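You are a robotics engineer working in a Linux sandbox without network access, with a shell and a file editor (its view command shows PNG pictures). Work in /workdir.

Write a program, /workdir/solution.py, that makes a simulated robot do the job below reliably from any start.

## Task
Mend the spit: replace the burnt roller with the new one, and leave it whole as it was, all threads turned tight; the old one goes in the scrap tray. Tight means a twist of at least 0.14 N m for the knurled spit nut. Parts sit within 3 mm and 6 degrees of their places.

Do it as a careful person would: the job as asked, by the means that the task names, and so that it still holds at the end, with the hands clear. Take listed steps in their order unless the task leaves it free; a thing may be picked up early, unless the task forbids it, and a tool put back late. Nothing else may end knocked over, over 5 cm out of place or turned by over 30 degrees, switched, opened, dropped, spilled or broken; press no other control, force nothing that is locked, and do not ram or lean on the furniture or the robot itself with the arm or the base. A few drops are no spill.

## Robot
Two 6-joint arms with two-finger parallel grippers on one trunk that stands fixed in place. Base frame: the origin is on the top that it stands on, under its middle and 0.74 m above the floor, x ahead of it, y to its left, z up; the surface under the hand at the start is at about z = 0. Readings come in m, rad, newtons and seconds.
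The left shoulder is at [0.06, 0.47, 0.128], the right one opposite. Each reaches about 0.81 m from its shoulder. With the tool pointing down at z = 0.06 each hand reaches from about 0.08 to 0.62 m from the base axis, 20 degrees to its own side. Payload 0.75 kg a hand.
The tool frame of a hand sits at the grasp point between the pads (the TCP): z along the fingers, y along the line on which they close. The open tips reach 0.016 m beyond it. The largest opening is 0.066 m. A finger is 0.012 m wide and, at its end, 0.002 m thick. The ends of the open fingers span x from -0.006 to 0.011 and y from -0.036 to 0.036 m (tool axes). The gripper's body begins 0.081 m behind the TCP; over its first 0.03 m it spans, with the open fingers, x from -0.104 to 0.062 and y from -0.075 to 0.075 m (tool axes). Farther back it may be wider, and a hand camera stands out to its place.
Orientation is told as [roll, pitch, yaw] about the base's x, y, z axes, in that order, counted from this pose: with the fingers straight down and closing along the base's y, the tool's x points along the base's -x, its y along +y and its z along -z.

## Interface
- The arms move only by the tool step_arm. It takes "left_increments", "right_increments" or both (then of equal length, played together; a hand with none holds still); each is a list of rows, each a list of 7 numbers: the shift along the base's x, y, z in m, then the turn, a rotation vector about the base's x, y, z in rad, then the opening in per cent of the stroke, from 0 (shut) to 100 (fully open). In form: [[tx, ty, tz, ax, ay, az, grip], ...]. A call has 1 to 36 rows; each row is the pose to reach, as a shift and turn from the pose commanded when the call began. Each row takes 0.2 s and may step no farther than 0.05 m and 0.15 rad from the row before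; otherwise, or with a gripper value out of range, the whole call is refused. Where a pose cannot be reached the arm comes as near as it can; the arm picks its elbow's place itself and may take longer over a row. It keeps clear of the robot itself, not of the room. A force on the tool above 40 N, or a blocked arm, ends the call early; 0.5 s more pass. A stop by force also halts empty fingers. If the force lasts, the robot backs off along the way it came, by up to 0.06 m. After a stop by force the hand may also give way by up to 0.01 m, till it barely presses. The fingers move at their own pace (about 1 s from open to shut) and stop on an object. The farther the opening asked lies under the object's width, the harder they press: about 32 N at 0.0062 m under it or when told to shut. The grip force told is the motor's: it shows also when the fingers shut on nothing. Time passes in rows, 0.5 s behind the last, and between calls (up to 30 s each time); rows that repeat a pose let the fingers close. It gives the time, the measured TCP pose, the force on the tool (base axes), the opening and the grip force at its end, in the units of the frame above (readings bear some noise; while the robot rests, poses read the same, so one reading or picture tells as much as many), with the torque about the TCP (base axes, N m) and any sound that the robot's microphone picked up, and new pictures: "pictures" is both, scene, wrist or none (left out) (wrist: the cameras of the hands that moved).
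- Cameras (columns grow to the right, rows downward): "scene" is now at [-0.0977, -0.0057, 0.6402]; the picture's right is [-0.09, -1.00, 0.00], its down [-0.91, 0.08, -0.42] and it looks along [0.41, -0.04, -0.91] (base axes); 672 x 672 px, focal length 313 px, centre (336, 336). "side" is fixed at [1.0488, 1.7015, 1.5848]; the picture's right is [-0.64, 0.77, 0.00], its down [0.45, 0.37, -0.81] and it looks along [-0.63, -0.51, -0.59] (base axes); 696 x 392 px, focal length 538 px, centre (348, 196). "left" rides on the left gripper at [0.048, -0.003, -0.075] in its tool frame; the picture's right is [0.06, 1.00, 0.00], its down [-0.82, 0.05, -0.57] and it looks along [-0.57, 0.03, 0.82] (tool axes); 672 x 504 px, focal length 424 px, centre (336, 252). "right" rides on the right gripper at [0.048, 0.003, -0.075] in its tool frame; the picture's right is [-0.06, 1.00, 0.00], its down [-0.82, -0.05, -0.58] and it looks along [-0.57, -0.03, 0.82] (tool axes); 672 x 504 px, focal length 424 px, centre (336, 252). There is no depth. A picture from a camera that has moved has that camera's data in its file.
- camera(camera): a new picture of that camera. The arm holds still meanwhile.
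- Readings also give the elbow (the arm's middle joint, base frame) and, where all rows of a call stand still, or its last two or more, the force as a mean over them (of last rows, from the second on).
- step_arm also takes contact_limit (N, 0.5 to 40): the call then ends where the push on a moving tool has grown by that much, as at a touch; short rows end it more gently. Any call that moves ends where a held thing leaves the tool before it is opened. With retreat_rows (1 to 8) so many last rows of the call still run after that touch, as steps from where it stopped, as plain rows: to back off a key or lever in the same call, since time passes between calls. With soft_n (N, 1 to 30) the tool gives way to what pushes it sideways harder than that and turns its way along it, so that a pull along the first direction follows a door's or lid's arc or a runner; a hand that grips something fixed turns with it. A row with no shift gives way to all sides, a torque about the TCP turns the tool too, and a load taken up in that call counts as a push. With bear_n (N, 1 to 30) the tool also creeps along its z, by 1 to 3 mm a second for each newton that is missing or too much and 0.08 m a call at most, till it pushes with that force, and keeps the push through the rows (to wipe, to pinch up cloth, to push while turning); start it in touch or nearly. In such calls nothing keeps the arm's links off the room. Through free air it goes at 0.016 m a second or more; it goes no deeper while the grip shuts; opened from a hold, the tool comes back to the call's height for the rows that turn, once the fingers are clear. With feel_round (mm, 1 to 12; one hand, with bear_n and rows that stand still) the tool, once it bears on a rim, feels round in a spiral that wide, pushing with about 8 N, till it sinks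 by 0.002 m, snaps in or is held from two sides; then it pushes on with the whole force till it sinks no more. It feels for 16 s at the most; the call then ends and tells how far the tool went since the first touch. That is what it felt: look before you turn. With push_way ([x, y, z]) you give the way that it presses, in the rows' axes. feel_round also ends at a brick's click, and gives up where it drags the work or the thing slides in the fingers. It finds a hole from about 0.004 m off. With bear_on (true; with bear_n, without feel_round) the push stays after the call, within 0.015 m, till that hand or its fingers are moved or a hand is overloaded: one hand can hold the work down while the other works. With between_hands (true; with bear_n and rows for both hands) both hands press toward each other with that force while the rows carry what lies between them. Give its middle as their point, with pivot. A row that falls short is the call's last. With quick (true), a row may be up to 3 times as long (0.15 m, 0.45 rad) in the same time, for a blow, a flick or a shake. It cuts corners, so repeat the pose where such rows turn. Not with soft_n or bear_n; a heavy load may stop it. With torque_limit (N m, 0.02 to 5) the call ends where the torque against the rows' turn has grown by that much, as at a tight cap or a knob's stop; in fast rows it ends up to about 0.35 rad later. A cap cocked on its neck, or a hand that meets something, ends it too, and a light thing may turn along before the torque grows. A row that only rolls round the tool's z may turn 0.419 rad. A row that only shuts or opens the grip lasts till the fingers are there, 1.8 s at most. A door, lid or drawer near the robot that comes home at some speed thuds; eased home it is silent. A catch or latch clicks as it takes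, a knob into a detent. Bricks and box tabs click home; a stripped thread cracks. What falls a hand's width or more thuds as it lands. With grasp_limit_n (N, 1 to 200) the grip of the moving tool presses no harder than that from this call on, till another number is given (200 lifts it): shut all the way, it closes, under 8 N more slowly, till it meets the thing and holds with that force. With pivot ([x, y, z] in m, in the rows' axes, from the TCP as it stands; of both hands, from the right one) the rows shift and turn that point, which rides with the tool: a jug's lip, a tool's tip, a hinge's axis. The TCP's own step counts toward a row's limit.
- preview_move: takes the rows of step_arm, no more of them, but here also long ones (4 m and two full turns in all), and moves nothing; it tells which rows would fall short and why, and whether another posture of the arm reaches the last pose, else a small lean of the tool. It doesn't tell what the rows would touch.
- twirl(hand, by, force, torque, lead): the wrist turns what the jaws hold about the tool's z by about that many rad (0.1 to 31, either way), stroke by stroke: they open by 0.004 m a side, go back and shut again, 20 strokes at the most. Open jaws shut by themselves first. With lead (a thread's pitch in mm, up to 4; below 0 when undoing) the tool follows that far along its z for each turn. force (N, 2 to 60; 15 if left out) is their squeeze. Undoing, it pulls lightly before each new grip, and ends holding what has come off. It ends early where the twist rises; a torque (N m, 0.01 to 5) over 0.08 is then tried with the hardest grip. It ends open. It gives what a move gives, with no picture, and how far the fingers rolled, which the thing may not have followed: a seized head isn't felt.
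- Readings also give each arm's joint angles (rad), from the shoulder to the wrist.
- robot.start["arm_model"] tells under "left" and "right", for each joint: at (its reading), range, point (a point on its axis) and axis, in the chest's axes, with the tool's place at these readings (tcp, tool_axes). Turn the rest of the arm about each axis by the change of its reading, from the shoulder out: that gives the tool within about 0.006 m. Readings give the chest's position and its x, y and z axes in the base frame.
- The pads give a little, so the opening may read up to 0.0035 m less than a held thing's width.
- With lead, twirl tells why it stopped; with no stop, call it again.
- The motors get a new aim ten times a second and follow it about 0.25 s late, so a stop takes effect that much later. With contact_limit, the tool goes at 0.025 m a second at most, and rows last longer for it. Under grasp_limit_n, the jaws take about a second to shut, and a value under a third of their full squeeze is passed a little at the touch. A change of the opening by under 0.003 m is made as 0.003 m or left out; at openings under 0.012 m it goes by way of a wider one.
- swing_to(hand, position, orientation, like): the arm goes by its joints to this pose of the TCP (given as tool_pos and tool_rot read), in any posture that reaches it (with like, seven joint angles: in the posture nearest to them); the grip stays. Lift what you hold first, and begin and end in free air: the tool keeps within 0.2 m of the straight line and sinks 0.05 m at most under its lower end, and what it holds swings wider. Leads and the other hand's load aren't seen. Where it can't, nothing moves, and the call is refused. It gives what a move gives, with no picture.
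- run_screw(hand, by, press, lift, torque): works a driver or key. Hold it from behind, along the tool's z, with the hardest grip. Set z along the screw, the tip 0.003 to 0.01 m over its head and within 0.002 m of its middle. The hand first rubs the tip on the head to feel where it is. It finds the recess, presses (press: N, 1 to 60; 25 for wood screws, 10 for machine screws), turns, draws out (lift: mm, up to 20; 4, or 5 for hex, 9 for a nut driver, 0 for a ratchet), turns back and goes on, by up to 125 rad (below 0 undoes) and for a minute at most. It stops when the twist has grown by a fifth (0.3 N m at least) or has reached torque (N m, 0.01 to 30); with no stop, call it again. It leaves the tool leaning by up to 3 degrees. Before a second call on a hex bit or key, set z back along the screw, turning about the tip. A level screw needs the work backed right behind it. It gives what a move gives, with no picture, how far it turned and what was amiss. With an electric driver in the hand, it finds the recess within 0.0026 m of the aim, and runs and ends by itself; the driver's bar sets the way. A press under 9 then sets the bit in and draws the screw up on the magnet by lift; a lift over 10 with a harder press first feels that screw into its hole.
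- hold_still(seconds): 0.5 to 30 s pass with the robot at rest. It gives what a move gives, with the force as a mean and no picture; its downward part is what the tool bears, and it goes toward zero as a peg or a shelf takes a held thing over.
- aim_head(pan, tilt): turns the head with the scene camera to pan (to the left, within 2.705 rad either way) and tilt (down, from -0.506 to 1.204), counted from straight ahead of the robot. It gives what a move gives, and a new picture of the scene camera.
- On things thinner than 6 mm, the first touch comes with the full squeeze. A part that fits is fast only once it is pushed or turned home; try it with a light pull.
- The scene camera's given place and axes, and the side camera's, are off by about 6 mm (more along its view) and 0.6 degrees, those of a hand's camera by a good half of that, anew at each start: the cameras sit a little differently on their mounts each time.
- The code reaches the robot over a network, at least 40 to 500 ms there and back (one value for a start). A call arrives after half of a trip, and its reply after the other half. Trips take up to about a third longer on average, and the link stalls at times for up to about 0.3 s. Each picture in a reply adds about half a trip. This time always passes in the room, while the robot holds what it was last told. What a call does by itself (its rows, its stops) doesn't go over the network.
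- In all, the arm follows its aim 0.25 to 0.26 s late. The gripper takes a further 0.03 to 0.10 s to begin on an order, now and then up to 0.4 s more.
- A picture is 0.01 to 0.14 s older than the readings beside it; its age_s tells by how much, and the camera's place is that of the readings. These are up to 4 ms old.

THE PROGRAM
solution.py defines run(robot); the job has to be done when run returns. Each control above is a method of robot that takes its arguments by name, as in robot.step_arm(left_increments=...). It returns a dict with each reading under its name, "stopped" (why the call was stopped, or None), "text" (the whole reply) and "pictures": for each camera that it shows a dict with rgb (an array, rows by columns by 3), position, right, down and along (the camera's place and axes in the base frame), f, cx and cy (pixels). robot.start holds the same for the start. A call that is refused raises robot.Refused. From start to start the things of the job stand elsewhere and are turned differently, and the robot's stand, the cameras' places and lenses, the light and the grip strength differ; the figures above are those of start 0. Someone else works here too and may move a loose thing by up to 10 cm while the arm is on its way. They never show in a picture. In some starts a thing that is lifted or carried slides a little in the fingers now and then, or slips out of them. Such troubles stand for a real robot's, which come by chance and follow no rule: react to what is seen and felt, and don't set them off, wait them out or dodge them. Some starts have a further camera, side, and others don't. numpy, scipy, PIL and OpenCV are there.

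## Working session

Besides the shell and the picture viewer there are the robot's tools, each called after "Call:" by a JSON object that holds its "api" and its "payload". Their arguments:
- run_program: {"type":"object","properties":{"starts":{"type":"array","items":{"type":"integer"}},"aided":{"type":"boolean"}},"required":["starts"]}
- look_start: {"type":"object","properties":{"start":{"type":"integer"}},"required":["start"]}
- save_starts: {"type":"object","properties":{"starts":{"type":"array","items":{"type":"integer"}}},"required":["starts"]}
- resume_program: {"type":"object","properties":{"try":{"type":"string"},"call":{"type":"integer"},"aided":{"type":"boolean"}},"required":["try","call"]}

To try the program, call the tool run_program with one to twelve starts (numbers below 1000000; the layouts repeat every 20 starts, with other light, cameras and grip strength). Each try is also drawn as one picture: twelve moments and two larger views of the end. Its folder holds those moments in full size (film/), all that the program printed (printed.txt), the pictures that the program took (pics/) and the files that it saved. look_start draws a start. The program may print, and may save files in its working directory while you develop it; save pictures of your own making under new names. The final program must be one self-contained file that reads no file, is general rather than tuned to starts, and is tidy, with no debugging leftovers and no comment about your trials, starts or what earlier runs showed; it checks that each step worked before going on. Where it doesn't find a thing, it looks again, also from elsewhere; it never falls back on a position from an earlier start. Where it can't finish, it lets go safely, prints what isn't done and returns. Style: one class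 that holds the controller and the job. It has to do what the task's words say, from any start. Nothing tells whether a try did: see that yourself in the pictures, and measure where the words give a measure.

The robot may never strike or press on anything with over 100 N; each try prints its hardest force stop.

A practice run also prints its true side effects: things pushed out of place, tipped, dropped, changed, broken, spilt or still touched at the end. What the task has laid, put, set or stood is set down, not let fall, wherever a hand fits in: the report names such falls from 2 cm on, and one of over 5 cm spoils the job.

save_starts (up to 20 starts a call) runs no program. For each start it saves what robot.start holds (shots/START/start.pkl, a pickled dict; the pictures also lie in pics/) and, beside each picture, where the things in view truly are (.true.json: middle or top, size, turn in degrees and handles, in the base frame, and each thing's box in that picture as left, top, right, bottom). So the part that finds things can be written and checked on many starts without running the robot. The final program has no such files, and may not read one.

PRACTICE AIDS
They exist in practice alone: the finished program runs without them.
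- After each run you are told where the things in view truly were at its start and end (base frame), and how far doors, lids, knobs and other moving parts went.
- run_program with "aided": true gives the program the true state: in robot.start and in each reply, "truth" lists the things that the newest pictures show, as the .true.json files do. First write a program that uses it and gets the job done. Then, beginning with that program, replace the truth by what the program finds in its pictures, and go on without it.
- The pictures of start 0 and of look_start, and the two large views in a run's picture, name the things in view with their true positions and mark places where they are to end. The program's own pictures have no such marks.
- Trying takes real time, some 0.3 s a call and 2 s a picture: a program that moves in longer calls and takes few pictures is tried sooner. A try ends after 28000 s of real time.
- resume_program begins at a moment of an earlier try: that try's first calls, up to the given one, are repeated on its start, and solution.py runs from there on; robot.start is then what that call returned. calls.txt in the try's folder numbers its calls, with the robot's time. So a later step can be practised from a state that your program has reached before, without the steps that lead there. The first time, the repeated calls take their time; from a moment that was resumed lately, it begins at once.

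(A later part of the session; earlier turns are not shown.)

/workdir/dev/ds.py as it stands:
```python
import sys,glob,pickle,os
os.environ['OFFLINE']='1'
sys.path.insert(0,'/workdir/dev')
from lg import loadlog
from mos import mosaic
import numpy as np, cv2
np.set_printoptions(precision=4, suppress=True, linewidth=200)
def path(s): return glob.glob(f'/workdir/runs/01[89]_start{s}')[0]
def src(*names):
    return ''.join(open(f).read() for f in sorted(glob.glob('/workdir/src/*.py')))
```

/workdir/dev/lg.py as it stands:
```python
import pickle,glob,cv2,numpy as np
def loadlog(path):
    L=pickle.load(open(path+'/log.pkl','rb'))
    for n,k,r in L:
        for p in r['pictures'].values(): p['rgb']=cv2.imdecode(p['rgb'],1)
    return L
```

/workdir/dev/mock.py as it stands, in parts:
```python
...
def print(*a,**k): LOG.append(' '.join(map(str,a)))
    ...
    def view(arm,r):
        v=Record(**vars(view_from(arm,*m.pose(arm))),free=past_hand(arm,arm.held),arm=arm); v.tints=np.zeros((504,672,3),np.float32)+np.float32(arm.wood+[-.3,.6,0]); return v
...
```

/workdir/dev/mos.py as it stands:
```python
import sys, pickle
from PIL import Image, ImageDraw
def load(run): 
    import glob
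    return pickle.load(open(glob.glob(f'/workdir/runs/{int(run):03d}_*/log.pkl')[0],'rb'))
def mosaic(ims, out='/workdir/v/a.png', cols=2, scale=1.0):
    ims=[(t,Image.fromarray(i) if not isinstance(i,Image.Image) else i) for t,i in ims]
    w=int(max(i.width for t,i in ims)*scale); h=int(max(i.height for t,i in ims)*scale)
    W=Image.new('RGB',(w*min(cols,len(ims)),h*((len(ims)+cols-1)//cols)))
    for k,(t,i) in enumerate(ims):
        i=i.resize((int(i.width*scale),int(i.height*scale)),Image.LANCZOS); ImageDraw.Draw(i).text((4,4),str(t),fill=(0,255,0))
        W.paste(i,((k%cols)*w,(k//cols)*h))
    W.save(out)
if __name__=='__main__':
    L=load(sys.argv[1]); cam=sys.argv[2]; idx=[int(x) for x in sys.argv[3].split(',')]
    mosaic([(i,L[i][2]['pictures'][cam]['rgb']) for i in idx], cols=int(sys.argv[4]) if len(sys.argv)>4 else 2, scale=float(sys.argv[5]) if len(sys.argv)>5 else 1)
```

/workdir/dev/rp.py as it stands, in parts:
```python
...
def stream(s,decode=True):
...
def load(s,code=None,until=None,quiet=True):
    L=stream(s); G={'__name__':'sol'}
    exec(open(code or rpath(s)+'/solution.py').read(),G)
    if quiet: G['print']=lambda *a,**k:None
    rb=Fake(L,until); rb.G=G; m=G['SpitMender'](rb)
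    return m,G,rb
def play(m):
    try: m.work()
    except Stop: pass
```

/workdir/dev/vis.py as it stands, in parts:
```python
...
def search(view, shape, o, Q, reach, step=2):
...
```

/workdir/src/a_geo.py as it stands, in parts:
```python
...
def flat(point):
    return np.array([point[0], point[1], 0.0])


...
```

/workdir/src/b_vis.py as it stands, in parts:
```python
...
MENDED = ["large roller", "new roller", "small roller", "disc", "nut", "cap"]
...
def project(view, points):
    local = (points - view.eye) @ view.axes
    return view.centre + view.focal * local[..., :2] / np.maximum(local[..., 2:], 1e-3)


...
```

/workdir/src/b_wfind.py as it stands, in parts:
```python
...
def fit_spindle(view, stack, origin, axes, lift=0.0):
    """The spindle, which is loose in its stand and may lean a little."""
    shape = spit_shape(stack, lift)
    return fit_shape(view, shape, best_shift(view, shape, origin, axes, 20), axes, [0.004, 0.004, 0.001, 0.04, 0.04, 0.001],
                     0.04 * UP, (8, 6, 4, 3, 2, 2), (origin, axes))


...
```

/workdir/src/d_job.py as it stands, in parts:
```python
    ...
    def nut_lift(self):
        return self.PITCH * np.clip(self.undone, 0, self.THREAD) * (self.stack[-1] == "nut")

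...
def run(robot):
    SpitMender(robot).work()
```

```bash
cd /workdir/dev; cat > sv2.py <<'E'
import pickle,sys,numpy as np
np.set_printoptions(precision=1,suppress=True,linewidth=250,formatter={'float':lambda x:f'{x:6.1f}'})
rec=pickle.load(open(f'/tmp/sv{sys.argv[1]}.pkl','rb'))
print('      moved | aim-q-sag | bias')
for r in rec:
    if int(sys.argv[2])<=r['n']<=int(sys.argv[3]):
        print(r['n'],r['arm'][0],(r['st'][1] if r['st'][0]=='follow' else r['st'][0])[:6].ljust(6),r['st'][2][:8].ljust(8),len(r['path']),np.clip((r['q']-r['q0'])*1e3,-999,999),(r['path'][-1]-r['q']-r['sag'])*1e3,r['bias']*1e3)
E
python sv2.py 128 256 262; echo;python sv2.py 128 291 311; echo; python sv2.py 128 328 335; echo; python sv2.py 121 255 293; echo; python sv2.py 121 304 315
```

```text
      moved | aim-q-sag | bias
256 r spy    twist    16 [   2.5   -0.6   -3.4    4.1   -2.5  999.0] [  -4.5   -6.3    1.4   -3.6   -0.7 4665.0] [  -1.4   -6.5   -0.6    1.1   -2.9    2.8]
257 r spy    regrip_n 4 [   0.6    0.8   -2.3   -0.2    1.9  -28.5] [  -2.0   -7.3    1.7    1.3   -4.8   31.2] [  -1.4   -6.5   -0.6    1.1   -2.9    2.8]
258 r spy    regrip_n 8 [   3.6   -0.5  -41.8  -13.0   45.4  999.0] [  -5.6   -6.9   43.5   14.3  -50.2   33.9] [  -1.4   -6.5   -0.6    1.1   -2.9    2.8]
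259 r spy    screw_ti 1 [   0.1    0.2   -3.0    0.8    2.4    1.1] [  -5.7   -7.1   46.6   13.5  -52.6   32.9] [  -1.4   -6.5   -0.6    1.1   -2.9    2.8]
260 r spy    bring    2 [  -5.8   31.3  -21.6    0.3   14.4  -15.7] [  -8.2    2.2   46.6   11.8  -57.4   28.0] [  -1.4   -6.5   -0.6    1.1   -2.9    2.8]
261 r spy    bring    1 [  -2.0   -1.0    1.5   -1.4   -6.0   -2.8] [  -7.6  -31.3   45.1   13.2  -51.4   30.8] [  -2.7   -9.1   -0.6    1.1   -2.9    2.8]
262 r spy    bring    1 [  -0.4   -0.5    0.0    0.5   -2.3   -0.2] [  -7.2  -30.8   45.1   12.7  -52.6   30.9] [  -2.7   -9.1   -0.6    1.1   -6.4    2.8]

      moved | aim-q-sag | bias
291 r spy    travel   2 [ -17.7   29.4  -52.5   37.3   42.1   49.4] [  -3.0   22.5   23.2    4.8  -11.2    7.3] [  -0.8    0.6   -2.1    5.7   -6.6    9.8]
292 r spy    travel   15 [ 206.5 -498.8  999.0  -24.9 -832.6  999.0] [  -9.3   39.3   12.8   20.7  -31.7  -17.2] [  -0.5    2.8    1.4    4.1  -10.1    8.0]
293 r spy    bring    1 [  -1.7    0.6    2.7    4.5   -6.0   -3.1] [ -16.1   38.5   10.9   26.3  -29.6  -21.7] [  -4.0    2.8    1.7    7.6  -13.6    4.5]
294 r spy    bring    5 [  -1.4  118.5  103.8   -2.2 -229.5   11.5] [ -14.9   47.3    5.5   31.8  -29.5  -33.2] [  -4.0    2.8    1.7   11.1  -17.1    4.5]
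295 r spy    bring    4 [   8.0 -124.0 -104.7   -5.8  206.8   13.8] [ -11.9    6.4   -0.0   22.8  -19.7  -16.0] [  -4.0    6.3   -0.6   11.1  -19.5    4.5]
296 r spy    travel   2 [  -6.7    8.2   -5.0   10.2   21.5  -22.3] [ -16.1   39.3    3.8   27.5  -23.4  -24.9] [  -4.0    6.3   -0.6   11.1  -19.5    4.5]
297 r spy    bring    1 [  -2.4    2.6    1.7    3.0   -6.6   -3.2] [ -16.3   39.5   13.5   27.3  -31.1  -24.3] [  -7.2    9.8   -0.6   14.6  -22.8    1.0]
298 r spy    bring    5 [  -2.1  117.0  110.1    0.1 -232.8    7.5] [ -14.4   49.8    1.9   26.9  -25.3  -31.6] [  -7.2    9.8   -0.6   14.6  -23.8    1.0]
299 r spy    bring    1 [  -0.9   10.5  -12.3    1.9   -2.0   -3.0] [ -13.5   47.4   -7.5   25.0  -28.5  -28.6] [  -7.2   13.3   -3.4   14.6  -22.5    1.0]
300 r spy    bring    1 [  -0.1    3.6   12.8   -1.0   -2.4    0.9] [ -13.4   47.2    3.0   26.0  -26.1  -29.5] [  -7.2   16.8   -1.2   14.6  -22.5    1.0]
301 r spy    bring    1 [  -0.5    1.7  -15.9    0.9   14.2   -1.9] [ -12.9   45.7   -4.3   25.2  -29.5  -27.5] [  -7.2   16.8   -3.4   14.6  -22.5    1.0]
302 r spy    bring    1 [   1.3    1.2   12.3   -1.7  -11.5    3.1] [ -14.2   44.4    7.8   26.9  -32.3  -30.6] [  -7.2   16.8   -0.0   14.6  -26.0    1.0]
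303 r spy    grasp    4 [   3.3    0.3   -1.1  -12.5    3.4   22.7] [ -10.5   16.5    0.1   27.1  -29.6  -21.7] [  -7.2   16.8   -1.0   14.6  -26.3    1.0]
304 r spy    bring    5 [  10.4 -125.2 -114.5   -3.6  228.0   11.8] [ -12.0    2.3    5.1   25.0  -27.2  -16.5] [  -7.2   16.8   -1.0   14.6  -26.3    1.0]
305 r spy    travel   15 [-216.4  533.4 -999.0  -52.0  805.1 -530.9] [  -8.4   14.9   35.1   14.8  -24.9    5.8] [  -7.2   16.8   -1.0   14.6  -26.3    1.0]
306 r spy    bring    3 [   9.7  -23.2  101.9   56.7   13.6    9.6] [  -4.8  -23.7   44.8   24.4  -20.0    5.0] [  -6.6   13.3    2.5   15.9  -27.7    3.6]
307 r spy    bring    1 [  -0.8  -14.2   34.1    5.2  -23.0   -4.1] [ -10.6  -19.7   36.2   21.0  -22.3    3.5] [  -7.0    9.8    6.0   17.6  -26.9    3.2]
308 r spy    bring    1 [  -0.9   -2.1    1.7   -1.2    7.0    2.5] [  -6.7  -21.1   38.0   18.4  -15.0    7.4] [  -7.0    6.3    9.5   17.5  -23.4    4.2]
309 r spy    bring    1 [  -0.1    0.4   -5.9    2.1   15.6    1.1] [  -6.6  -21.6   43.9   19.9  -29.6    3.6] [  -7.0    6.3    9.5   17.5  -22.4    4.2]
310 r spy    settle   1 [   0.4    0.4  -11.1   -0.4    1.6    0.6] [  -7.4    5.9   20.6   17.5  -15.8    3.5] [  -7.0    6.3    9.5   17.5  -25.9    4.2]
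311 r spy    bring    4 [   0.1  -66.2  151.4   -1.5 -127.1    4.7] [  -7.5    6.9   45.6   18.7  -23.3   -0.3] [  -7.0    6.3    9.5   17.5  -25.9    4.2]

      moved | aim-q-sag | bias
328 r spy    bring    5 [   5.2 -132.0 -114.0   -2.7  237.7    8.5] [ -12.9    5.9    1.9   27.6  -21.9  -18.7] [ -11.6   22.9   -0.1   20.6  -24.1   -9.8]
329 r spy    travel   15 [-208.6  541.3 -999.0 -149.8  877.2  255.2] [ -12.1   -2.2   62.2   24.6  -45.8   16.6] [ -11.6   22.9   -0.1   20.6  -24.1   -9.8]
330 r spy    bring    3 [   6.9   -1.8   46.8  143.0  -19.4   14.7] [  -7.8  -37.5   84.0   30.5  -63.3    6.2] [ -10.7   19.4    3.4   23.2  -27.6   -6.3]
331 r spy    bring    1 [  -0.8   -3.6   30.8    3.4  -22.3   -2.8] [ -10.2  -40.1   78.3   28.4  -58.6   12.5] [ -10.7   19.4    6.9   24.5  -30.0   -2.9]
332 r spy    bring    1 [   0.2    0.0    2.1   -0.7   -1.7    6.1] [ -10.4  -40.2   79.7   25.5  -56.8    6.4] [ -10.7   19.4   10.4   24.5  -30.0   -2.9]
333 r spy    bring    1 [  -0.1    1.3    3.6   -0.1   -0.7    2.0] [ -10.3  -41.4   76.1   29.2  -56.2    6.7] [ -10.7   19.4   10.4   24.5  -30.0   -0.6]
334 r spy    bring    1 [   0.0    0.2   -0.7   -0.0    0.5   -0.0] [ -10.3  -41.6   76.8   29.2  -56.7    6.8] [ -10.7   19.4   10.4   24.5  -30.0   -0.6]
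335 r spy    bring    3 [  -0.3  -83.9  144.7    2.4 -113.1    1.8] [ -10.6    6.1   71.6   27.1  -47.4    5.5] [ -10.7   19.4   10.4   24.5  -30.0   -0.6]

      moved | aim-q-sag | bias
255 l spy    screw_ti 1 [   0.1   -0.0   -1.3   -0.1    1.7    1.8] [ -12.2    1.1   10.9   18.7  -19.5   20.8] [   2.9    0.2   -5.9   -2.7    0.4    2.3]
256 l spy    bring    1 [  -0.1    6.0    1.0    3.1   -7.2    1.0] [ -18.3   22.8    8.7   24.4  -18.4    8.0] [   2.9    0.2   -5.9   -2.7    0.4    2.3]
257 l spy    bring    1 [  -1.4    3.7   -0.6    0.8    0.6   -1.4] [ -17.0   21.5    9.2   23.6  -22.5    9.3] [   2.9    2.6   -5.9   -2.7   -3.1    2.3]
258 l spy    bring    1 [  -0.1    0.7   -0.2    0.0   -0.5   -0.1] [ -16.8   20.9    9.4   23.6  -22.1    9.4] [   2.9    2.6   -5.9   -2.7   -3.1    2.3]
259 l spy    bring    1 [   0.2    0.1    0.2   -0.0   -0.3    0.3] [ -17.0   20.8    9.2   23.6  -21.8    9.1] [   2.9    2.6   -5.9   -2.7   -3.1    2.3]
260 l spy    grasp    4 [  19.4   -4.1  -17.1  -19.7   15.3   -5.2] [ -16.5    6.6   11.2   17.0  -18.4    7.4] [   2.9    2.6   -5.9   -2.7   -3.1    2.3]
261 l spy    withdraw 4 [  18.2    1.9  -20.9  -22.6   16.3  -11.8] [ -15.3    0.7   15.1   19.9  -19.4   14.0] [   2.9    2.6   -5.9   -2.7   -3.1    2.3]
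262 l spy    bring    3 [ -10.6   18.7 -179.9  -20.1  144.5  -67.7] [ -20.5   15.7   10.3   22.5  -13.7    9.7] [   2.9    2.6   -5.9   -2.7   -3.1    2.3]
263 l spy    travel   4 [ -31.7   17.3   -3.3   62.8    9.0  641.3] [ -17.9    4.8   40.6   23.2  -37.0   23.5] [   2.9    2.6   -5.9   -2.7   -3.1    2.3]
264 l spy    bring    1 [  -1.7    0.1    2.0   -1.0   -0.9   14.4] [ -16.8  -36.8   48.8   23.3  -44.3   16.0] [  -0.6   -0.9   -5.9    0.8   -3.1    5.8]
265 l spy    bring    4 [   1.8  -18.9  187.8   -0.1 -162.7   26.1] [ -19.2  -33.4   44.0   23.6  -47.6   15.4] [  -0.6   -0.9   -5.9    0.8   -3.1    8.4]
266 l spy    bring    1 [   0.8  -10.5   21.4   -0.9  -22.3   10.1] [ -20.0  -26.6   32.9   24.5  -35.5    7.8] [  -0.6   -4.4   -2.4    0.8   -6.6    9.9]
267 l spy    bring    1 [  -1.3   -1.1    1.5    2.9   -1.8   -3.4] [ -18.7  -27.7   34.8   21.6  -37.2    4.1] [  -0.6   -6.6    1.1    0.8  -10.1    8.2]
268 l spy    bring    1 [  -0.2    0.2   -0.9   -0.1    1.0    1.7] [ -18.5  -27.9   35.7   21.6  -38.3    2.4] [  -0.6   -6.6    1.1    0.8  -10.1    8.2]
269 l spy    bring    1 [   0.1   -0.3   -0.2   -0.0    0.6   -0.0] [ -18.6  -27.6   36.0   21.6  -38.8    2.5] [  -0.6   -6.6    1.1    0.8  -10.1    8.2]
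270 l spy    regrip_n 4 [  10.7   -0.1  -17.8  -14.4   22.4   -5.9] [ -11.3   -6.5   19.0   15.2  -32.5   14.1] [  -0.6   -6.6    1.1    0.8  -10.1    8.2]
271 l spy    regrip_n 11 [ -15.5   -0.2   -8.8   38.6    4.3 -999.0] [   4.2   -6.3   27.8  -23.4  -36.7   21.7] [  -0.6   -6.6    1.1    0.8  -10.1    8.2]
272 l spy    screw_ti 1 [   0.6   -0.4   -0.6   -1.4   -0.1   -9.4] [   3.6   -5.9   28.4  -22.0  -36.7   31.1] [  -0.6   -6.6    1.1    0.8  -10.1    8.2]
273 l spy    bring    1 [  -8.5  -13.2   41.5   14.8  -26.5    1.9] [   1.1  -24.5   35.5  -19.3  -36.5   36.4] [  -0.6   -6.6    1.1    0.8  -10.1    8.2]
274 l spy    bring    1 [   1.5   -0.7    0.6   -0.4   -0.4    3.6] [   7.3  -24.5   38.4  -18.9  -39.6   32.8] [   1.1   -7.3    4.6    0.8  -13.6    8.2]
275 l spy    bring    1 [   0.4   -0.5    0.2    1.9   -0.1    0.3] [   6.9  -24.0   38.2  -20.8  -39.5   32.5] [   1.1   -7.3    4.6    0.8  -13.6    8.2]
276 l spy    bring    1 [   0.1   -0.3    0.1   -0.0    0.2    0.0] [   6.9  -23.7   38.1  -20.8  -39.8   32.5] [   1.1   -7.3    4.6    0.8  -13.6    8.2]
277 l spy    grasp    4 [  -3.5    0.1  -26.6   20.5   25.0  -18.9] [   4.5   -7.4   31.3  -19.7  -38.6   27.1] [   1.1   -7.3    4.6    0.8  -13.6    8.2]
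278 l spy    withdraw 4 [  -4.2   -0.2  -25.3   20.8   24.2  -23.3] [   5.3   -7.1   30.0  -20.0  -37.8   31.6] [   1.1   -7.3    4.6    0.8  -13.6    8.2]
279 l spy    bring    3 [ -31.4   36.8 -181.7   21.2  140.9  -59.0] [   3.0    0.5   39.2  -15.0  -43.3   30.1] [   1.1   -7.3    4.6    0.8  -13.6    8.2]
280 l spy    travel   14 [  51.8  -20.0   35.2 -103.2  -17.3  999.0] [ -14.6  -12.2   30.9   20.4  -38.1   18.3] [   1.1   -7.3    4.6    0.8  -13.6    8.2]
281 l spy    bring    1 [  -1.6   15.6   -1.3    0.8   -5.2    3.9] [ -20.8    9.2   34.4   26.1  -39.7   18.4] [  -2.4   -3.8    8.1    4.3  -17.1   10.8]
282 l spy    bring    4 [  -0.4  -12.2  179.5   -0.9 -166.1   30.5] [ -20.9  -27.3   38.2   27.3  -43.2   10.8] [  -2.4   -4.9    8.1    4.3  -20.6   10.8]
283 l spy    bring    1 [  -2.7   -1.7   10.4    5.1  -11.6    0.6] [ -18.2  -27.9   38.0   22.1  -41.8    4.8] [  -2.4   -7.1   11.6    4.3  -24.1    9.9]
284 l spy    bring    1 [   0.6   -2.2    6.7    0.0   -4.6   -0.6] [ -18.8  -25.7   34.8   25.6  -40.6    5.4] [  -2.4   -7.1   15.1    7.8  -27.6    9.9]
285 l spy    settle   1 [  10.9   -1.3   -1.6  -25.1   12.0   -1.7] [ -13.3   -5.8   20.0   16.5  -32.2   15.0] [  -2.4   -7.1   18.4    7.8  -30.0    9.9]
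286 l spy    bring    1 [  -8.9    0.5    0.4   23.4  -11.1    0.5] [ -20.8  -24.9   39.3   27.2  -43.9    9.3] [  -2.4   -7.1   18.4    7.8  -30.0    9.9]
287 l spy    regrip_n 4 [   4.8   -0.5    1.8   -5.6   -1.9   -3.4] [ -10.7   -6.6   16.6   16.9  -28.1   13.3] [  -5.9   -7.1   18.4   11.3  -30.0    9.9]
288 l spy    regrip_n 11 [ -13.8   -0.9  -11.2   38.5    5.4 -999.0] [   3.1   -5.8   27.8  -21.6  -33.5   23.4] [  -5.9   -7.1   18.4   11.3  -30.0    9.9]
289 l spy    screw_ti 1 [  -0.4   -0.7   -0.1    0.7   -0.8  -10.4] [   3.5   -5.1   27.9  -22.3  -32.7   33.8] [  -5.9   -7.1   18.4   11.3  -30.0    9.9]
290 l spy    bring    1 [  -2.9   -8.9   21.3   13.1   -2.7    2.8] [   1.2  -26.1   41.9  -19.6  -41.6   38.9] [  -5.9   -7.1   18.4   11.3  -30.0    9.9]
291 l spy    bring    1 [  -2.2   -2.0    3.1    1.3    0.8    1.6] [   3.4  -25.2   42.2  -20.9  -42.4   37.2] [  -5.9   -8.2   21.9   11.3  -30.0    9.9]
292 l spy    bring    1 [  -0.2   -0.4    0.6    0.0   -0.2   -0.2] [   3.6  -24.8   41.7  -20.9  -42.3   37.4] [  -5.9   -8.2   21.9   11.3  -30.0    9.9]
293 l spy    bring    1 [   0.1   -0.3    0.4   -0.0   -0.1    0.1] [   3.5  -24.5   41.2  -20.9  -42.2   37.3] [  -5.9   -8.2   21.9   11.3  -30.0    9.9]

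      moved | aim-q-sag | bias
304 l spy    travel   2 [  12.6   -1.6   -1.1  -25.1    0.9  140.1] [   2.7   15.0    5.9    0.6    1.6    5.9] [  -5.6  -10.0   21.9    9.7  -30.0    9.9]
305 l spy    travel   17 [ 221.7  253.8  226.2  116.6 -544.8 -804.6] [   9.0   -0.3   -6.9  -20.5    0.8   14.0] [  -3.7  -10.0   21.9    7.7  -30.0    7.5]
306 l spy    bring    1 [   3.2    1.2   -8.2   -3.3    4.7    4.3] [   9.3   29.2  -21.1  -18.0    9.5   18.6] [  -0.3  -10.0   18.4    7.7  -26.5   10.7]
307 l spy    bring    5 [   1.9   71.7  106.8   -5.8 -187.3   14.0] [   7.2   43.7  -11.9  -16.7    4.9   15.2] [  -0.3  -10.0   14.9    7.7  -23.0   12.5]
308 l spy    bring    4 [ -11.2  -87.6  -84.4   25.7  145.9   -7.5] [   5.5   -4.1  -12.8  -15.0    7.0   10.4] [  -0.3   -6.5   11.4    4.2  -19.5   12.5]
309 l spy    travel   2 [  11.0   11.1  -37.2  -27.2   54.6   -1.6] [   7.5   37.5  -13.1  -14.1    3.2    9.9] [  -0.3   -6.5   11.4    4.2  -19.5   12.5]
310 l spy    bring    1 [   0.3    1.3   -2.0    0.5    2.6    0.1] [   9.1   39.4  -14.0  -18.5    3.8   12.9] [   1.4   -3.0    7.9    0.7  -16.0   12.5]
311 l spy    bring    6 [   2.2   81.2  117.4   -5.0 -195.5    9.9] [   6.7   44.3  -12.0  -18.0    3.9   14.5] [   1.4   -3.0    7.9    0.7  -16.0   12.5]
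312 l spy    bring    1 [  -0.3   12.9  -17.5   -3.5   10.5   -2.5] [   7.0   38.2  -16.9  -18.2    2.6   14.4] [   1.4    0.5    4.4   -2.8  -12.5   12.3]
313 l spy    bring    1 [   0.2   -0.4    0.9   -0.6   -2.5    0.6] [   6.8   42.1  -21.3  -17.5    8.4   16.5] [   1.4    4.0    0.9   -2.8   -9.1   12.3]
314 l spy    bring    1 [   0.0    0.2    0.1   -0.0   -0.3    0.0] [   6.8   42.0  -21.4  -17.5    8.7   16.5] [   1.4    4.0    0.9   -2.8   -9.1   12.3]
315 l spy    bring    1 [   0.2    0.1   -0.2   -0.0    0.1    0.2] [   6.6   41.8  -21.2  -17.5    8.6   16.3] [   1.4    4.0    0.9   -2.8   -9.1   12.3]
```

```bash
cd /workdir; cat runs/020_start129/dbg.txt | cut -c1-200 | awk -F'[][ ]' '($2>=169 && $2<=177) || ($2>=201 && $2<=211)'; cd dev; python sv2.py 129 169 178;  python sv2.py 129 201 211; grep -h "grasp" ../runs/020_start129/dbg.txt | grep -v nut; python - <<'E'
from rp import *
L=stream(129,False)
for i in (175,176,177,209,210): print(i,[l for l in L[i][2]['text'].split('\n') if l.startswith(('right_tool_pos','right_grasp','right_gripper','stopped','heard','time'))], L[i][1].get('grasp_limit_n'))
E
```

```text
[169 350]    spindle 0.9 1.0 [183.14 -15.73 226.  ] [-0.17  0.26]
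[169 350] STEP transfer ('small roller', 'spit')
[169 350]    grip small roller [('right', -0.6, array([0.8 , 0.29, 1.87, 0.  , 0.97, 0.02]))] 0.0
[171 357]    part small roller 0.77 1.0 0.68 [ 329.21 -189.73   -0.52] [-0.47  0.25 -0.31] [ 0.09 -0.14]
[173 360]       miss [ 0.68 -1.46  1.81]
[174 361]       miss [ 0.54 -0.19  1.17]
[175 364]    grasp small roller 0.0346
[176 366]    !! ['stopped in row 5 (right hand): the held thing left the tool; the commanded pose is now the measured one']
[176 366] Setback: the small roller has left the fingers
[201 412]    spindle 0.82 1.0 [183.02 -16.7  226.39] [0.06 0.13]
[201 412] STEP transfer ('disc', 'spit')
[201 412]    grip disc [('right', -0.71, array([ 1.21, -0.06,  2.41,  0.01,  0.73, -0.1 ]))] 3.0
[202 417]    part disc 0.92 1.0 0.88 [ 150.99 -223.9     1.49] [-0.41  0.32  0.37] [-0.06 -0.13]
[204 420]       miss [-0.1  -4.35  5.39]
[205 421]       miss [-0.31 -0.33  3.65]
[206 422]       miss [ 0.02 -0.4   3.7 ]
[207 422]       miss [0.37 0.06 3.56]
[209 426]    grasp disc 0.0317
[210 428]    !! ['stopped in row 2 (right hand): the held thing left the tool; the commanded pose is now the measured one']
[210 428] Setback: the disc has left the fingers
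      moved | aim-q-sag | bias
169 l spy    travel   3 [   5.4    4.8    7.0    3.4  149.6   13.9] [  -0.3   11.6    3.5    1.4    3.7   -2.8] [   0.7   -2.9   -0.8   -2.1    3.6    3.2]
170 l spy    travel   14 [ 999.0 -746.2  663.2   -8.4  118.4    2.6] [   6.0  -15.6   12.5   -0.0   -0.7    4.0] [  -0.7   -3.5   -3.0   -2.1    1.8    0.2]
171 r spy    travel   12 [ 795.7  504.1  325.6    7.1 -808.8   18.5] [  -4.4   15.0    6.9    2.0  -10.2   -6.5] [  -1.5   -4.3   -1.9    1.7   -3.1   -0.5]
172 r spy    bring    1 [  -3.7    0.1    3.5   -3.5   -8.1   -9.4] [  -8.9   15.8   -6.3   -1.0   -3.7   -6.4] [  -3.6   -3.1   -2.5    0.6   -3.7   -3.6]
173 r spy    bring    5 [  -7.3  106.5  100.4    6.0 -202.3   -5.9] [  -1.1   14.0    5.4    0.6   -5.9    1.8] [  -3.6   -3.1   -2.5    0.6   -1.8   -3.6]
174 r spy    settle   1 [  -0.0    1.9   -0.4    5.8   -4.1   -1.5] [  -1.6   -4.6   -3.1    5.8   -5.3   -9.6] [  -1.6   -2.7   -3.4   -0.7   -1.3   -3.6]
175 r spy    grasp    4 [  -2.7   -0.4   -0.9    4.8   -0.2   -3.5] [   1.0   -2.3   -2.5   -5.5   -1.2   -0.1] [  -1.6   -2.7   -3.4   -0.7   -1.3   -3.6]
176 r spy    bring    5 [   2.9 -105.8  -99.9   -5.3  206.0    4.1] [   0.1  -20.3  -13.4   -0.9    4.9    0.6] [  -1.6   -2.7   -3.4   -0.7   -1.3   -3.6]
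177 r spy    withdraw 4 [   0.8   -2.0    0.5   -1.1   -5.5    3.1] [  -2.5   -0.7   -3.9    0.4    4.2   -6.7] [  -1.6   -2.7   -3.4   -0.7   -1.3   -3.6]
178 r spy    bring    1 [  -0.8  -12.3   -0.3    0.3   -1.6   -1.1] [  -0.7  -10.2   13.0   -1.0   -7.2   -2.5] [  -1.6   -2.7   -3.4   -0.7   -1.3   -3.6]
      moved | aim-q-sag | bias
201 r spy    travel   2 [   1.1   23.9  -44.6    1.9  107.0    0.3] [   7.9    8.2   27.4    0.5   -5.5    8.1] [   2.3   -4.7   12.4   -3.4   -6.0    1.6]
202 r spy    travel   17 [ -95.3 -674.5  999.0    9.5 -935.2  -98.2] [   4.0   20.8   25.2   -3.5  -18.8    4.6] [   2.3   -5.8   15.9   -3.4   -7.7    1.6]
203 r spy    bring    1 [   9.3    0.5    0.6   -8.4   -6.2   13.8] [   4.3   19.0    3.1   -3.7  -14.0    0.3] [   3.9   -5.8   15.5   -4.7   -9.7    3.6]
204 r spy    bring    5 [  -5.5  139.4  130.4    1.3 -275.7  -10.9] [   2.9   40.0    5.9    5.3  -10.8    1.4] [   3.0   -5.8   15.5   -3.1   -9.3    1.5]
205 r spy    bring    1 [   1.4   15.9  -10.4    8.9   -5.6   -3.5] [   8.4   33.5   -5.7   -3.5  -12.0   11.1] [   4.0   -2.3   12.0   -3.1   -7.9    2.4]
206 r spy    bring    1 [   3.4    2.4   -3.2   -8.8    4.9    3.2] [   5.0   34.7   -5.0   -3.4   -5.7    7.9] [   4.0    1.2    9.5   -4.5   -7.5    2.4]
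207 r spy    bring    1 [  -5.3    0.8   -0.2    8.8   -2.7   -3.1] [   4.4   33.9   -4.8   -3.3  -15.1   11.0] [   4.0    1.2    9.5   -2.9   -8.7    2.4]
208 r spy    bring    1 [   4.3    1.0   -1.3   -5.8   -3.7    1.8] [   7.2   33.0   -3.5   -6.1  -11.4    9.2] [   5.2    1.2    9.5   -4.3   -8.7    2.4]
209 r spy    grasp    4 [   0.2   -7.8    0.8    3.3    6.0   -4.3] [   4.7    9.0    8.6   -6.9  -14.7    6.7] [   4.8    1.2    9.5   -3.6   -8.7    2.4]
210 r spy    bring    5 [  -7.2  -87.3  -36.2   -0.7  107.7   -8.3] [   7.1  -81.3  -71.5   -8.1  149.5   11.3] [   4.8    1.2    9.5   -3.6   -8.7    2.4]
211 r spy    withdraw 4 [   0.9   -0.9    4.1   -4.6   -6.2   -1.9] [   3.9    2.1    5.4    0.9   -2.5    4.4] [   4.8    1.2    9.5   -3.6   -8.7    2.4]
[25 67]    grasp burnt roller 0.0422
[33 80]    grasp cap 0.0166
[120 253]    grasp disc 0.033
[132 278]    grasp small roller 0.0346
[146 306]    grasp burnt roller 0.0432
[158 330]    grasp new roller 0.0416
[175 364]    grasp small roller 0.0346
[190 395]    grasp small roller 0.0336
[209 426]    grasp disc 0.0317
[221 456]    grasp disc 0.0317
[321 642]    grasp cap 0.0166
175 ['time_s: 363.6', 'right_tool_pos: [0.3364, -0.1828, 0.0327]', 'right_gripper_width: 0.0346', 'right_grasp_force: 18.5'] 22
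176 ['time_s: 366.5', 'right_tool_pos: [0.3354, -0.1827, 0.1005]', 'right_gripper_width: 0.0', 'right_grasp_force: 0.3', 'stopped in row 5 (right hand): the held thing left the tool; the commanded pose is now the measured one'] None
177 ['time_s: 368.9', 'right_tool_pos: [0.336, -0.1819, 0.1012]', 'right_gripper_width: 0.0659', 'right_grasp_force: 0.0'] 200
209 ['time_s: 426.1', 'right_tool_pos: [0.1528, -0.2148, 0.026]', 'right_gripper_width: 0.0317', 'right_grasp_force: 18.9'] 22
210 ['time_s: 427.9', 'right_tool_pos: [0.1546, -0.215, 0.0564]', 'right_gripper_width: 0.0', 'right_grasp_force: 0.1', 'stopped in row 2 (right hand): the held thing left the tool; the commanded pose is now the measured one'] None
```

```bash
cd /workdir; cat > dev/misses.py <<'E'
import re,sys,glob,numpy as np
np.set_printoptions(precision=1,suppress=True,linewidth=200)
for d in sorted(glob.glob(f'/workdir/runs/{sys.argv[1]}_start*')):
    L=open(d+'/dbg.txt').read().split('\n'); out=[]; run=[]; stop=False
    for l in L:
        if 'stopped' in l and len(sys.argv)>2: break
        m=re.search(r'miss \[(.*)\]',l)
        if m: run.append(np.array(m.group(1).split(),float))
        elif run:
            out.append((len(run),np.hypot(*run[-1][:2]),run[-1][2],l[:40])); run=[]
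    n=np.array([o[:3] for o in out])
    print(d[-3:],len(out),'iters',np.bincount(n[:,0].astype(int)),'bad:',[(o[3].split(']')[0][1:],o[3].split()[2],round(o[1],1),round(o[2],1)) for o in out if o[0]==4 and (o[1]>1.5 or abs(o[2])>3)])
E
python dev/misses.py 020 x; cd dev; python - <<'E'
import pickle,numpy as np
np.set_printoptions(precision=1,suppress=True,linewidth=200)
for s,lim in ((121,250),(123,255),(124,999),(127,240),(128,255),(129,175)):
    rec=[r for r in pickle.load(open(f'/tmp/sv{s}.pkl','rb')) if r['n']<lim]
    for arm in('left','right'):
        R=[r for r in rec if r['arm']==arm and r['st'][0]=='follow' and not (r['out'] and r['held'])]
        if len(R)<25: continue
        d=np.array([r['path'][-1]-r['q']-r['sag'] for r in R])*1e3
        mv=np.array([r['q']-r['q0'] if len(r['path'])<2 else (lambda w:w*(w*(r['q']-r['q0'])>.01))(np.sign(r['path'][-1]-r['path'][-2])*(np.abs(r['path'][-1]-r['path'][-2])>.003)) for r in R])
        up=np.array([np.median(d[mv[:,j]>.004,j]) for j in range(6)]); dn=np.array([np.median(d[mv[:,j]<-.004,j]) for j in range(6)])
        sd=np.array([np.std(np.r_[d[mv[:,j]>.004,j]-up[j],d[mv[:,j]<-.004,j]-dn[j]]) for j in range(6)])
        print(s,arm,len(R),'fric',(up-dn)/2,'mid',(up+dn)/2,'sd',sd)
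E
```

```text
121 30 iters [ 0  8 15  4  3] bad: []
123 30 iters [0 8 9 6 7] bad: [('247 509', 'grasp', np.float64(1.6), np.float64(2.4))]
124 17 iters [0 5 7 2 3] bad: []
127 30 iters [ 0  8 20  1  1] bad: []
128 30 iters [0 9 9 8 4] bad: [('203 388', 'lowered', np.float64(0.4), np.float64(-4.0))]
129 17 iters [0 4 4 5 4] bad: []
```

```bash
cd /workdir/dev; cat > hy.py <<'E'
from rp import *
for s in sys.argv[1:]:
    m,G,rb=load(s); see=m.see_spindle; out=[]
    def spy(view):
        caller=sys._getframe(1).f_code.co_name
        if caller=='sight_spit':
            out.append((rb.n,G['Record'](**{k:v for k,v in vars(view).items() if k not in('arm','lab','tints')}),view.arm.wood,list(m.stack),m.spindle,m.nut_lift(),view.arm.held and view.arm.held.name,sys._getframe(2).f_code.co_name))
        return see(view)
    m.see_spindle=spy; play(m); pickle.dump(out,open(f'/tmp/hy{s}.pkl','wb'))
E
(python hy.py 128 121 123 & python hy.py 127 129 124; wait)
cat > hy2.py <<'E'
from ds import *
exec(src())
def full(v,wood):
    colours=cv2.GaussianBlur(v.rgb.astype(np.float32),(0,0),.8); v.lab=cv2.cvtColor(colours/255,cv2.COLOR_RGB2Lab); return v
rows=[]
for s in sys.argv[1:]:
    for n,v,wood,stack,(o,A),lift,held,who in pickle.load(open(f'/tmp/hy{s}.pkl','rb')):
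        v=full(v,wood); r=[]
        for st in (stack,stack[:-1],stack+MENDED[len(stack):len(stack)+1]):
            if not st or (st==stack and r): r.append((np.nan,)*3); continue
            f=fit_spindle(v,st,flat(o),A,lift if st==stack else .0075*(st[-1]=='nut'))
            r.append((f.score,f.good.sum(),f.seen))
        rows.append((stack[-1],bool(held),s,n,*np.ravel(r)))
import itertools,builtins
for k,g in itertools.groupby(sorted(rows),key=lambda r:r[:2]):
    a=np.array([r[4:] for r in g]); builtins.print(k,len(a),'score min/med',a[:,0].min().round(2),np.median(a[:,0]).round(2),'seen min',a[:,2].min().round(2),'| vs less: ',(a[:,0]-a[:,3]).min().round(2),np.median(a[:,0]-a[:,3]).round(2),'count',(a[:,1]-a[:,4]).min(),'| vs more',(a[:,0]-a[:,6]).min().round(2),np.median(a[:,0]-a[:,6]).round(2),'count',(a[:,1]-a[:,7]).min())
E
python hy2.py 121 123 124 127 128 129
```

```text
('burnt roller', False) 6 score min/med 0.87 0.92 seen min 0.99 | vs less:  0.05 0.1 count 33.0 | vs more 0.16 0.21 count 9.0
('cap', False) 10 score min/med 0.64 0.75 seen min 0.44 | vs less:  0.08 0.14 count 28.0 | vs more nan nan count nan
('disc', False) 11 score min/med 0.76 0.9 seen min 0.75 | vs less:  0.16 0.24 count 49.0 | vs more 0.2 0.26 count 8.0
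('disc', True) 5 score min/med 0.76 0.77 seen min 0.64 | vs less:  0.24 0.27 count 64.0 | vs more 0.22 0.24 count 17.0
('large roller', True) 5 score min/med 0.92 0.97 seen min 0.78 | vs less:  nan nan count nan | vs more 0.23 0.28 count 12.0
('new roller', False) 5 score min/med 0.82 0.9 seen min 1.0 | vs less:  0.13 0.16 count 44.0 | vs more 0.18 0.22 count 13.0
('new roller', True) 5 score min/med 0.85 0.9 seen min 0.98 | vs less:  0.16 0.17 count 48.0 | vs more 0.21 0.21 count 16.0
('nut', False) 25 score min/med 0.66 0.75 seen min 0.5 | vs less:  -0.06 0.02 count 22.0 | vs more 0.01 0.09 count -3.0
('nut', True) 6 score min/med 0.68 0.73 seen min 0.63 | vs less:  -0.07 0.02 count 26.0 | vs more 0.05 0.06 count 8.0
('small roller', False) 11 score min/med 0.82 0.92 seen min 0.92 | vs less:  0.1 0.13 count 43.0 | vs more 0.22 0.27 count 26.0
('small roller', True) 5 score min/med 0.78 0.81 seen min 0.72 | vs less:  0.09 0.13 count 40.0 | vs more 0.21 0.28 count 28.0
```

```bash
cd /workdir/dev; cat > hy3.py <<'E'
from ds import *
exec(src())
def full(v):
    colours=cv2.GaussianBlur(v.rgb.astype(np.float32),(0,0),.8); v.lab=cv2.cvtColor(colours/255,cv2.COLOR_RGB2Lab); return v
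ims=[]
for s,want in ((127,'nut'),(129,'cap'),(128,'disc'),(123,'nut')):
    for n,v,wood,stack,(o,A),lift,held,who in pickle.load(open(f'/tmp/hy{s}.pkl','rb')):
        if stack[-1]==want and not held:
            f=fit_spindle(full(v),stack,flat(o),A,lift)
            c=project(v,f.origin+.2*f.axes[:,2]).astype(int); x0,y0=np.clip(c-80,0,[672-160,504-160])
            raw=cv2.resize(v.rgb[y0:y0+160,x0:x0+160],None,fx=2.5,fy=2.5,interpolation=cv2.INTER_CUBIC); im=raw.copy()
            for p,g in zip(project(v,f.points@f.axes.T+f.origin),f.good): cv2.circle(im,tuple(((p-[x0,y0]+.5)*2.5).astype(int)),1,(0,255,0) if g else (255,0,0),-1)
            ims.append(np.vstack([raw,im])); break
cv2.imwrite('/workdir/v/a.png',np.hstack(ims)[...,::-1])
E
python hy3.py
```

```text
(no output)
```

View /workdir/v/a.png

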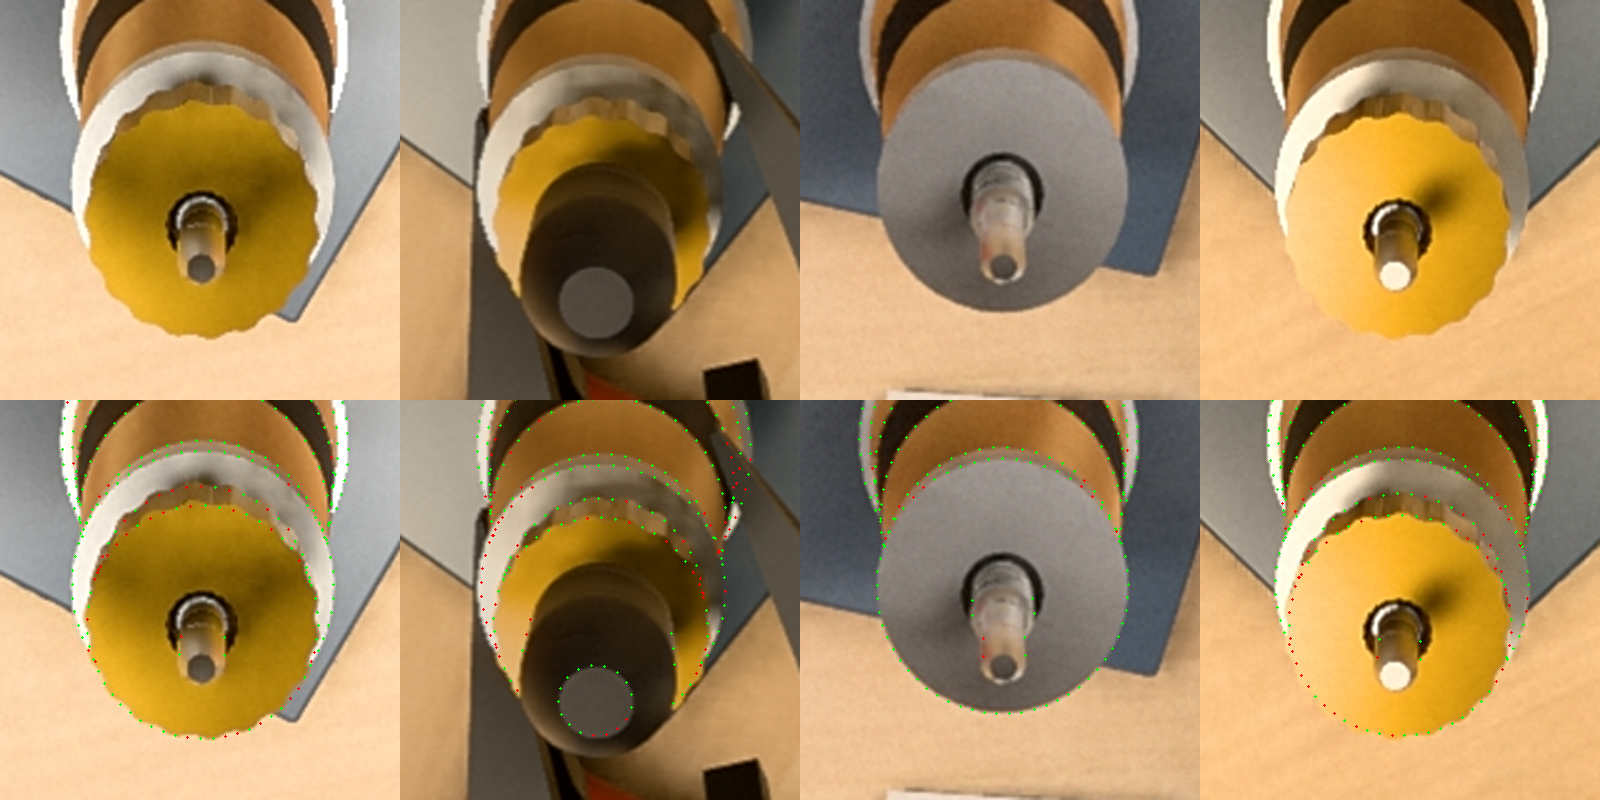

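```bash
cd /workdir/dev; cat > t20.py <<'E'
from rp import *
ims=[]
for s in (127,128,124):
    L=stream(s)
    for i in range(19,26):
        if L[i][2]['pictures']:
            p=list(L[i][2]['pictures'].values())[0]; ims.append(p['rgb']); break
cv2.imwrite('/workdir/v/a.png',np.hstack(ims)[...,::-1])
E
python t20.py
```

```text
(no output)
```

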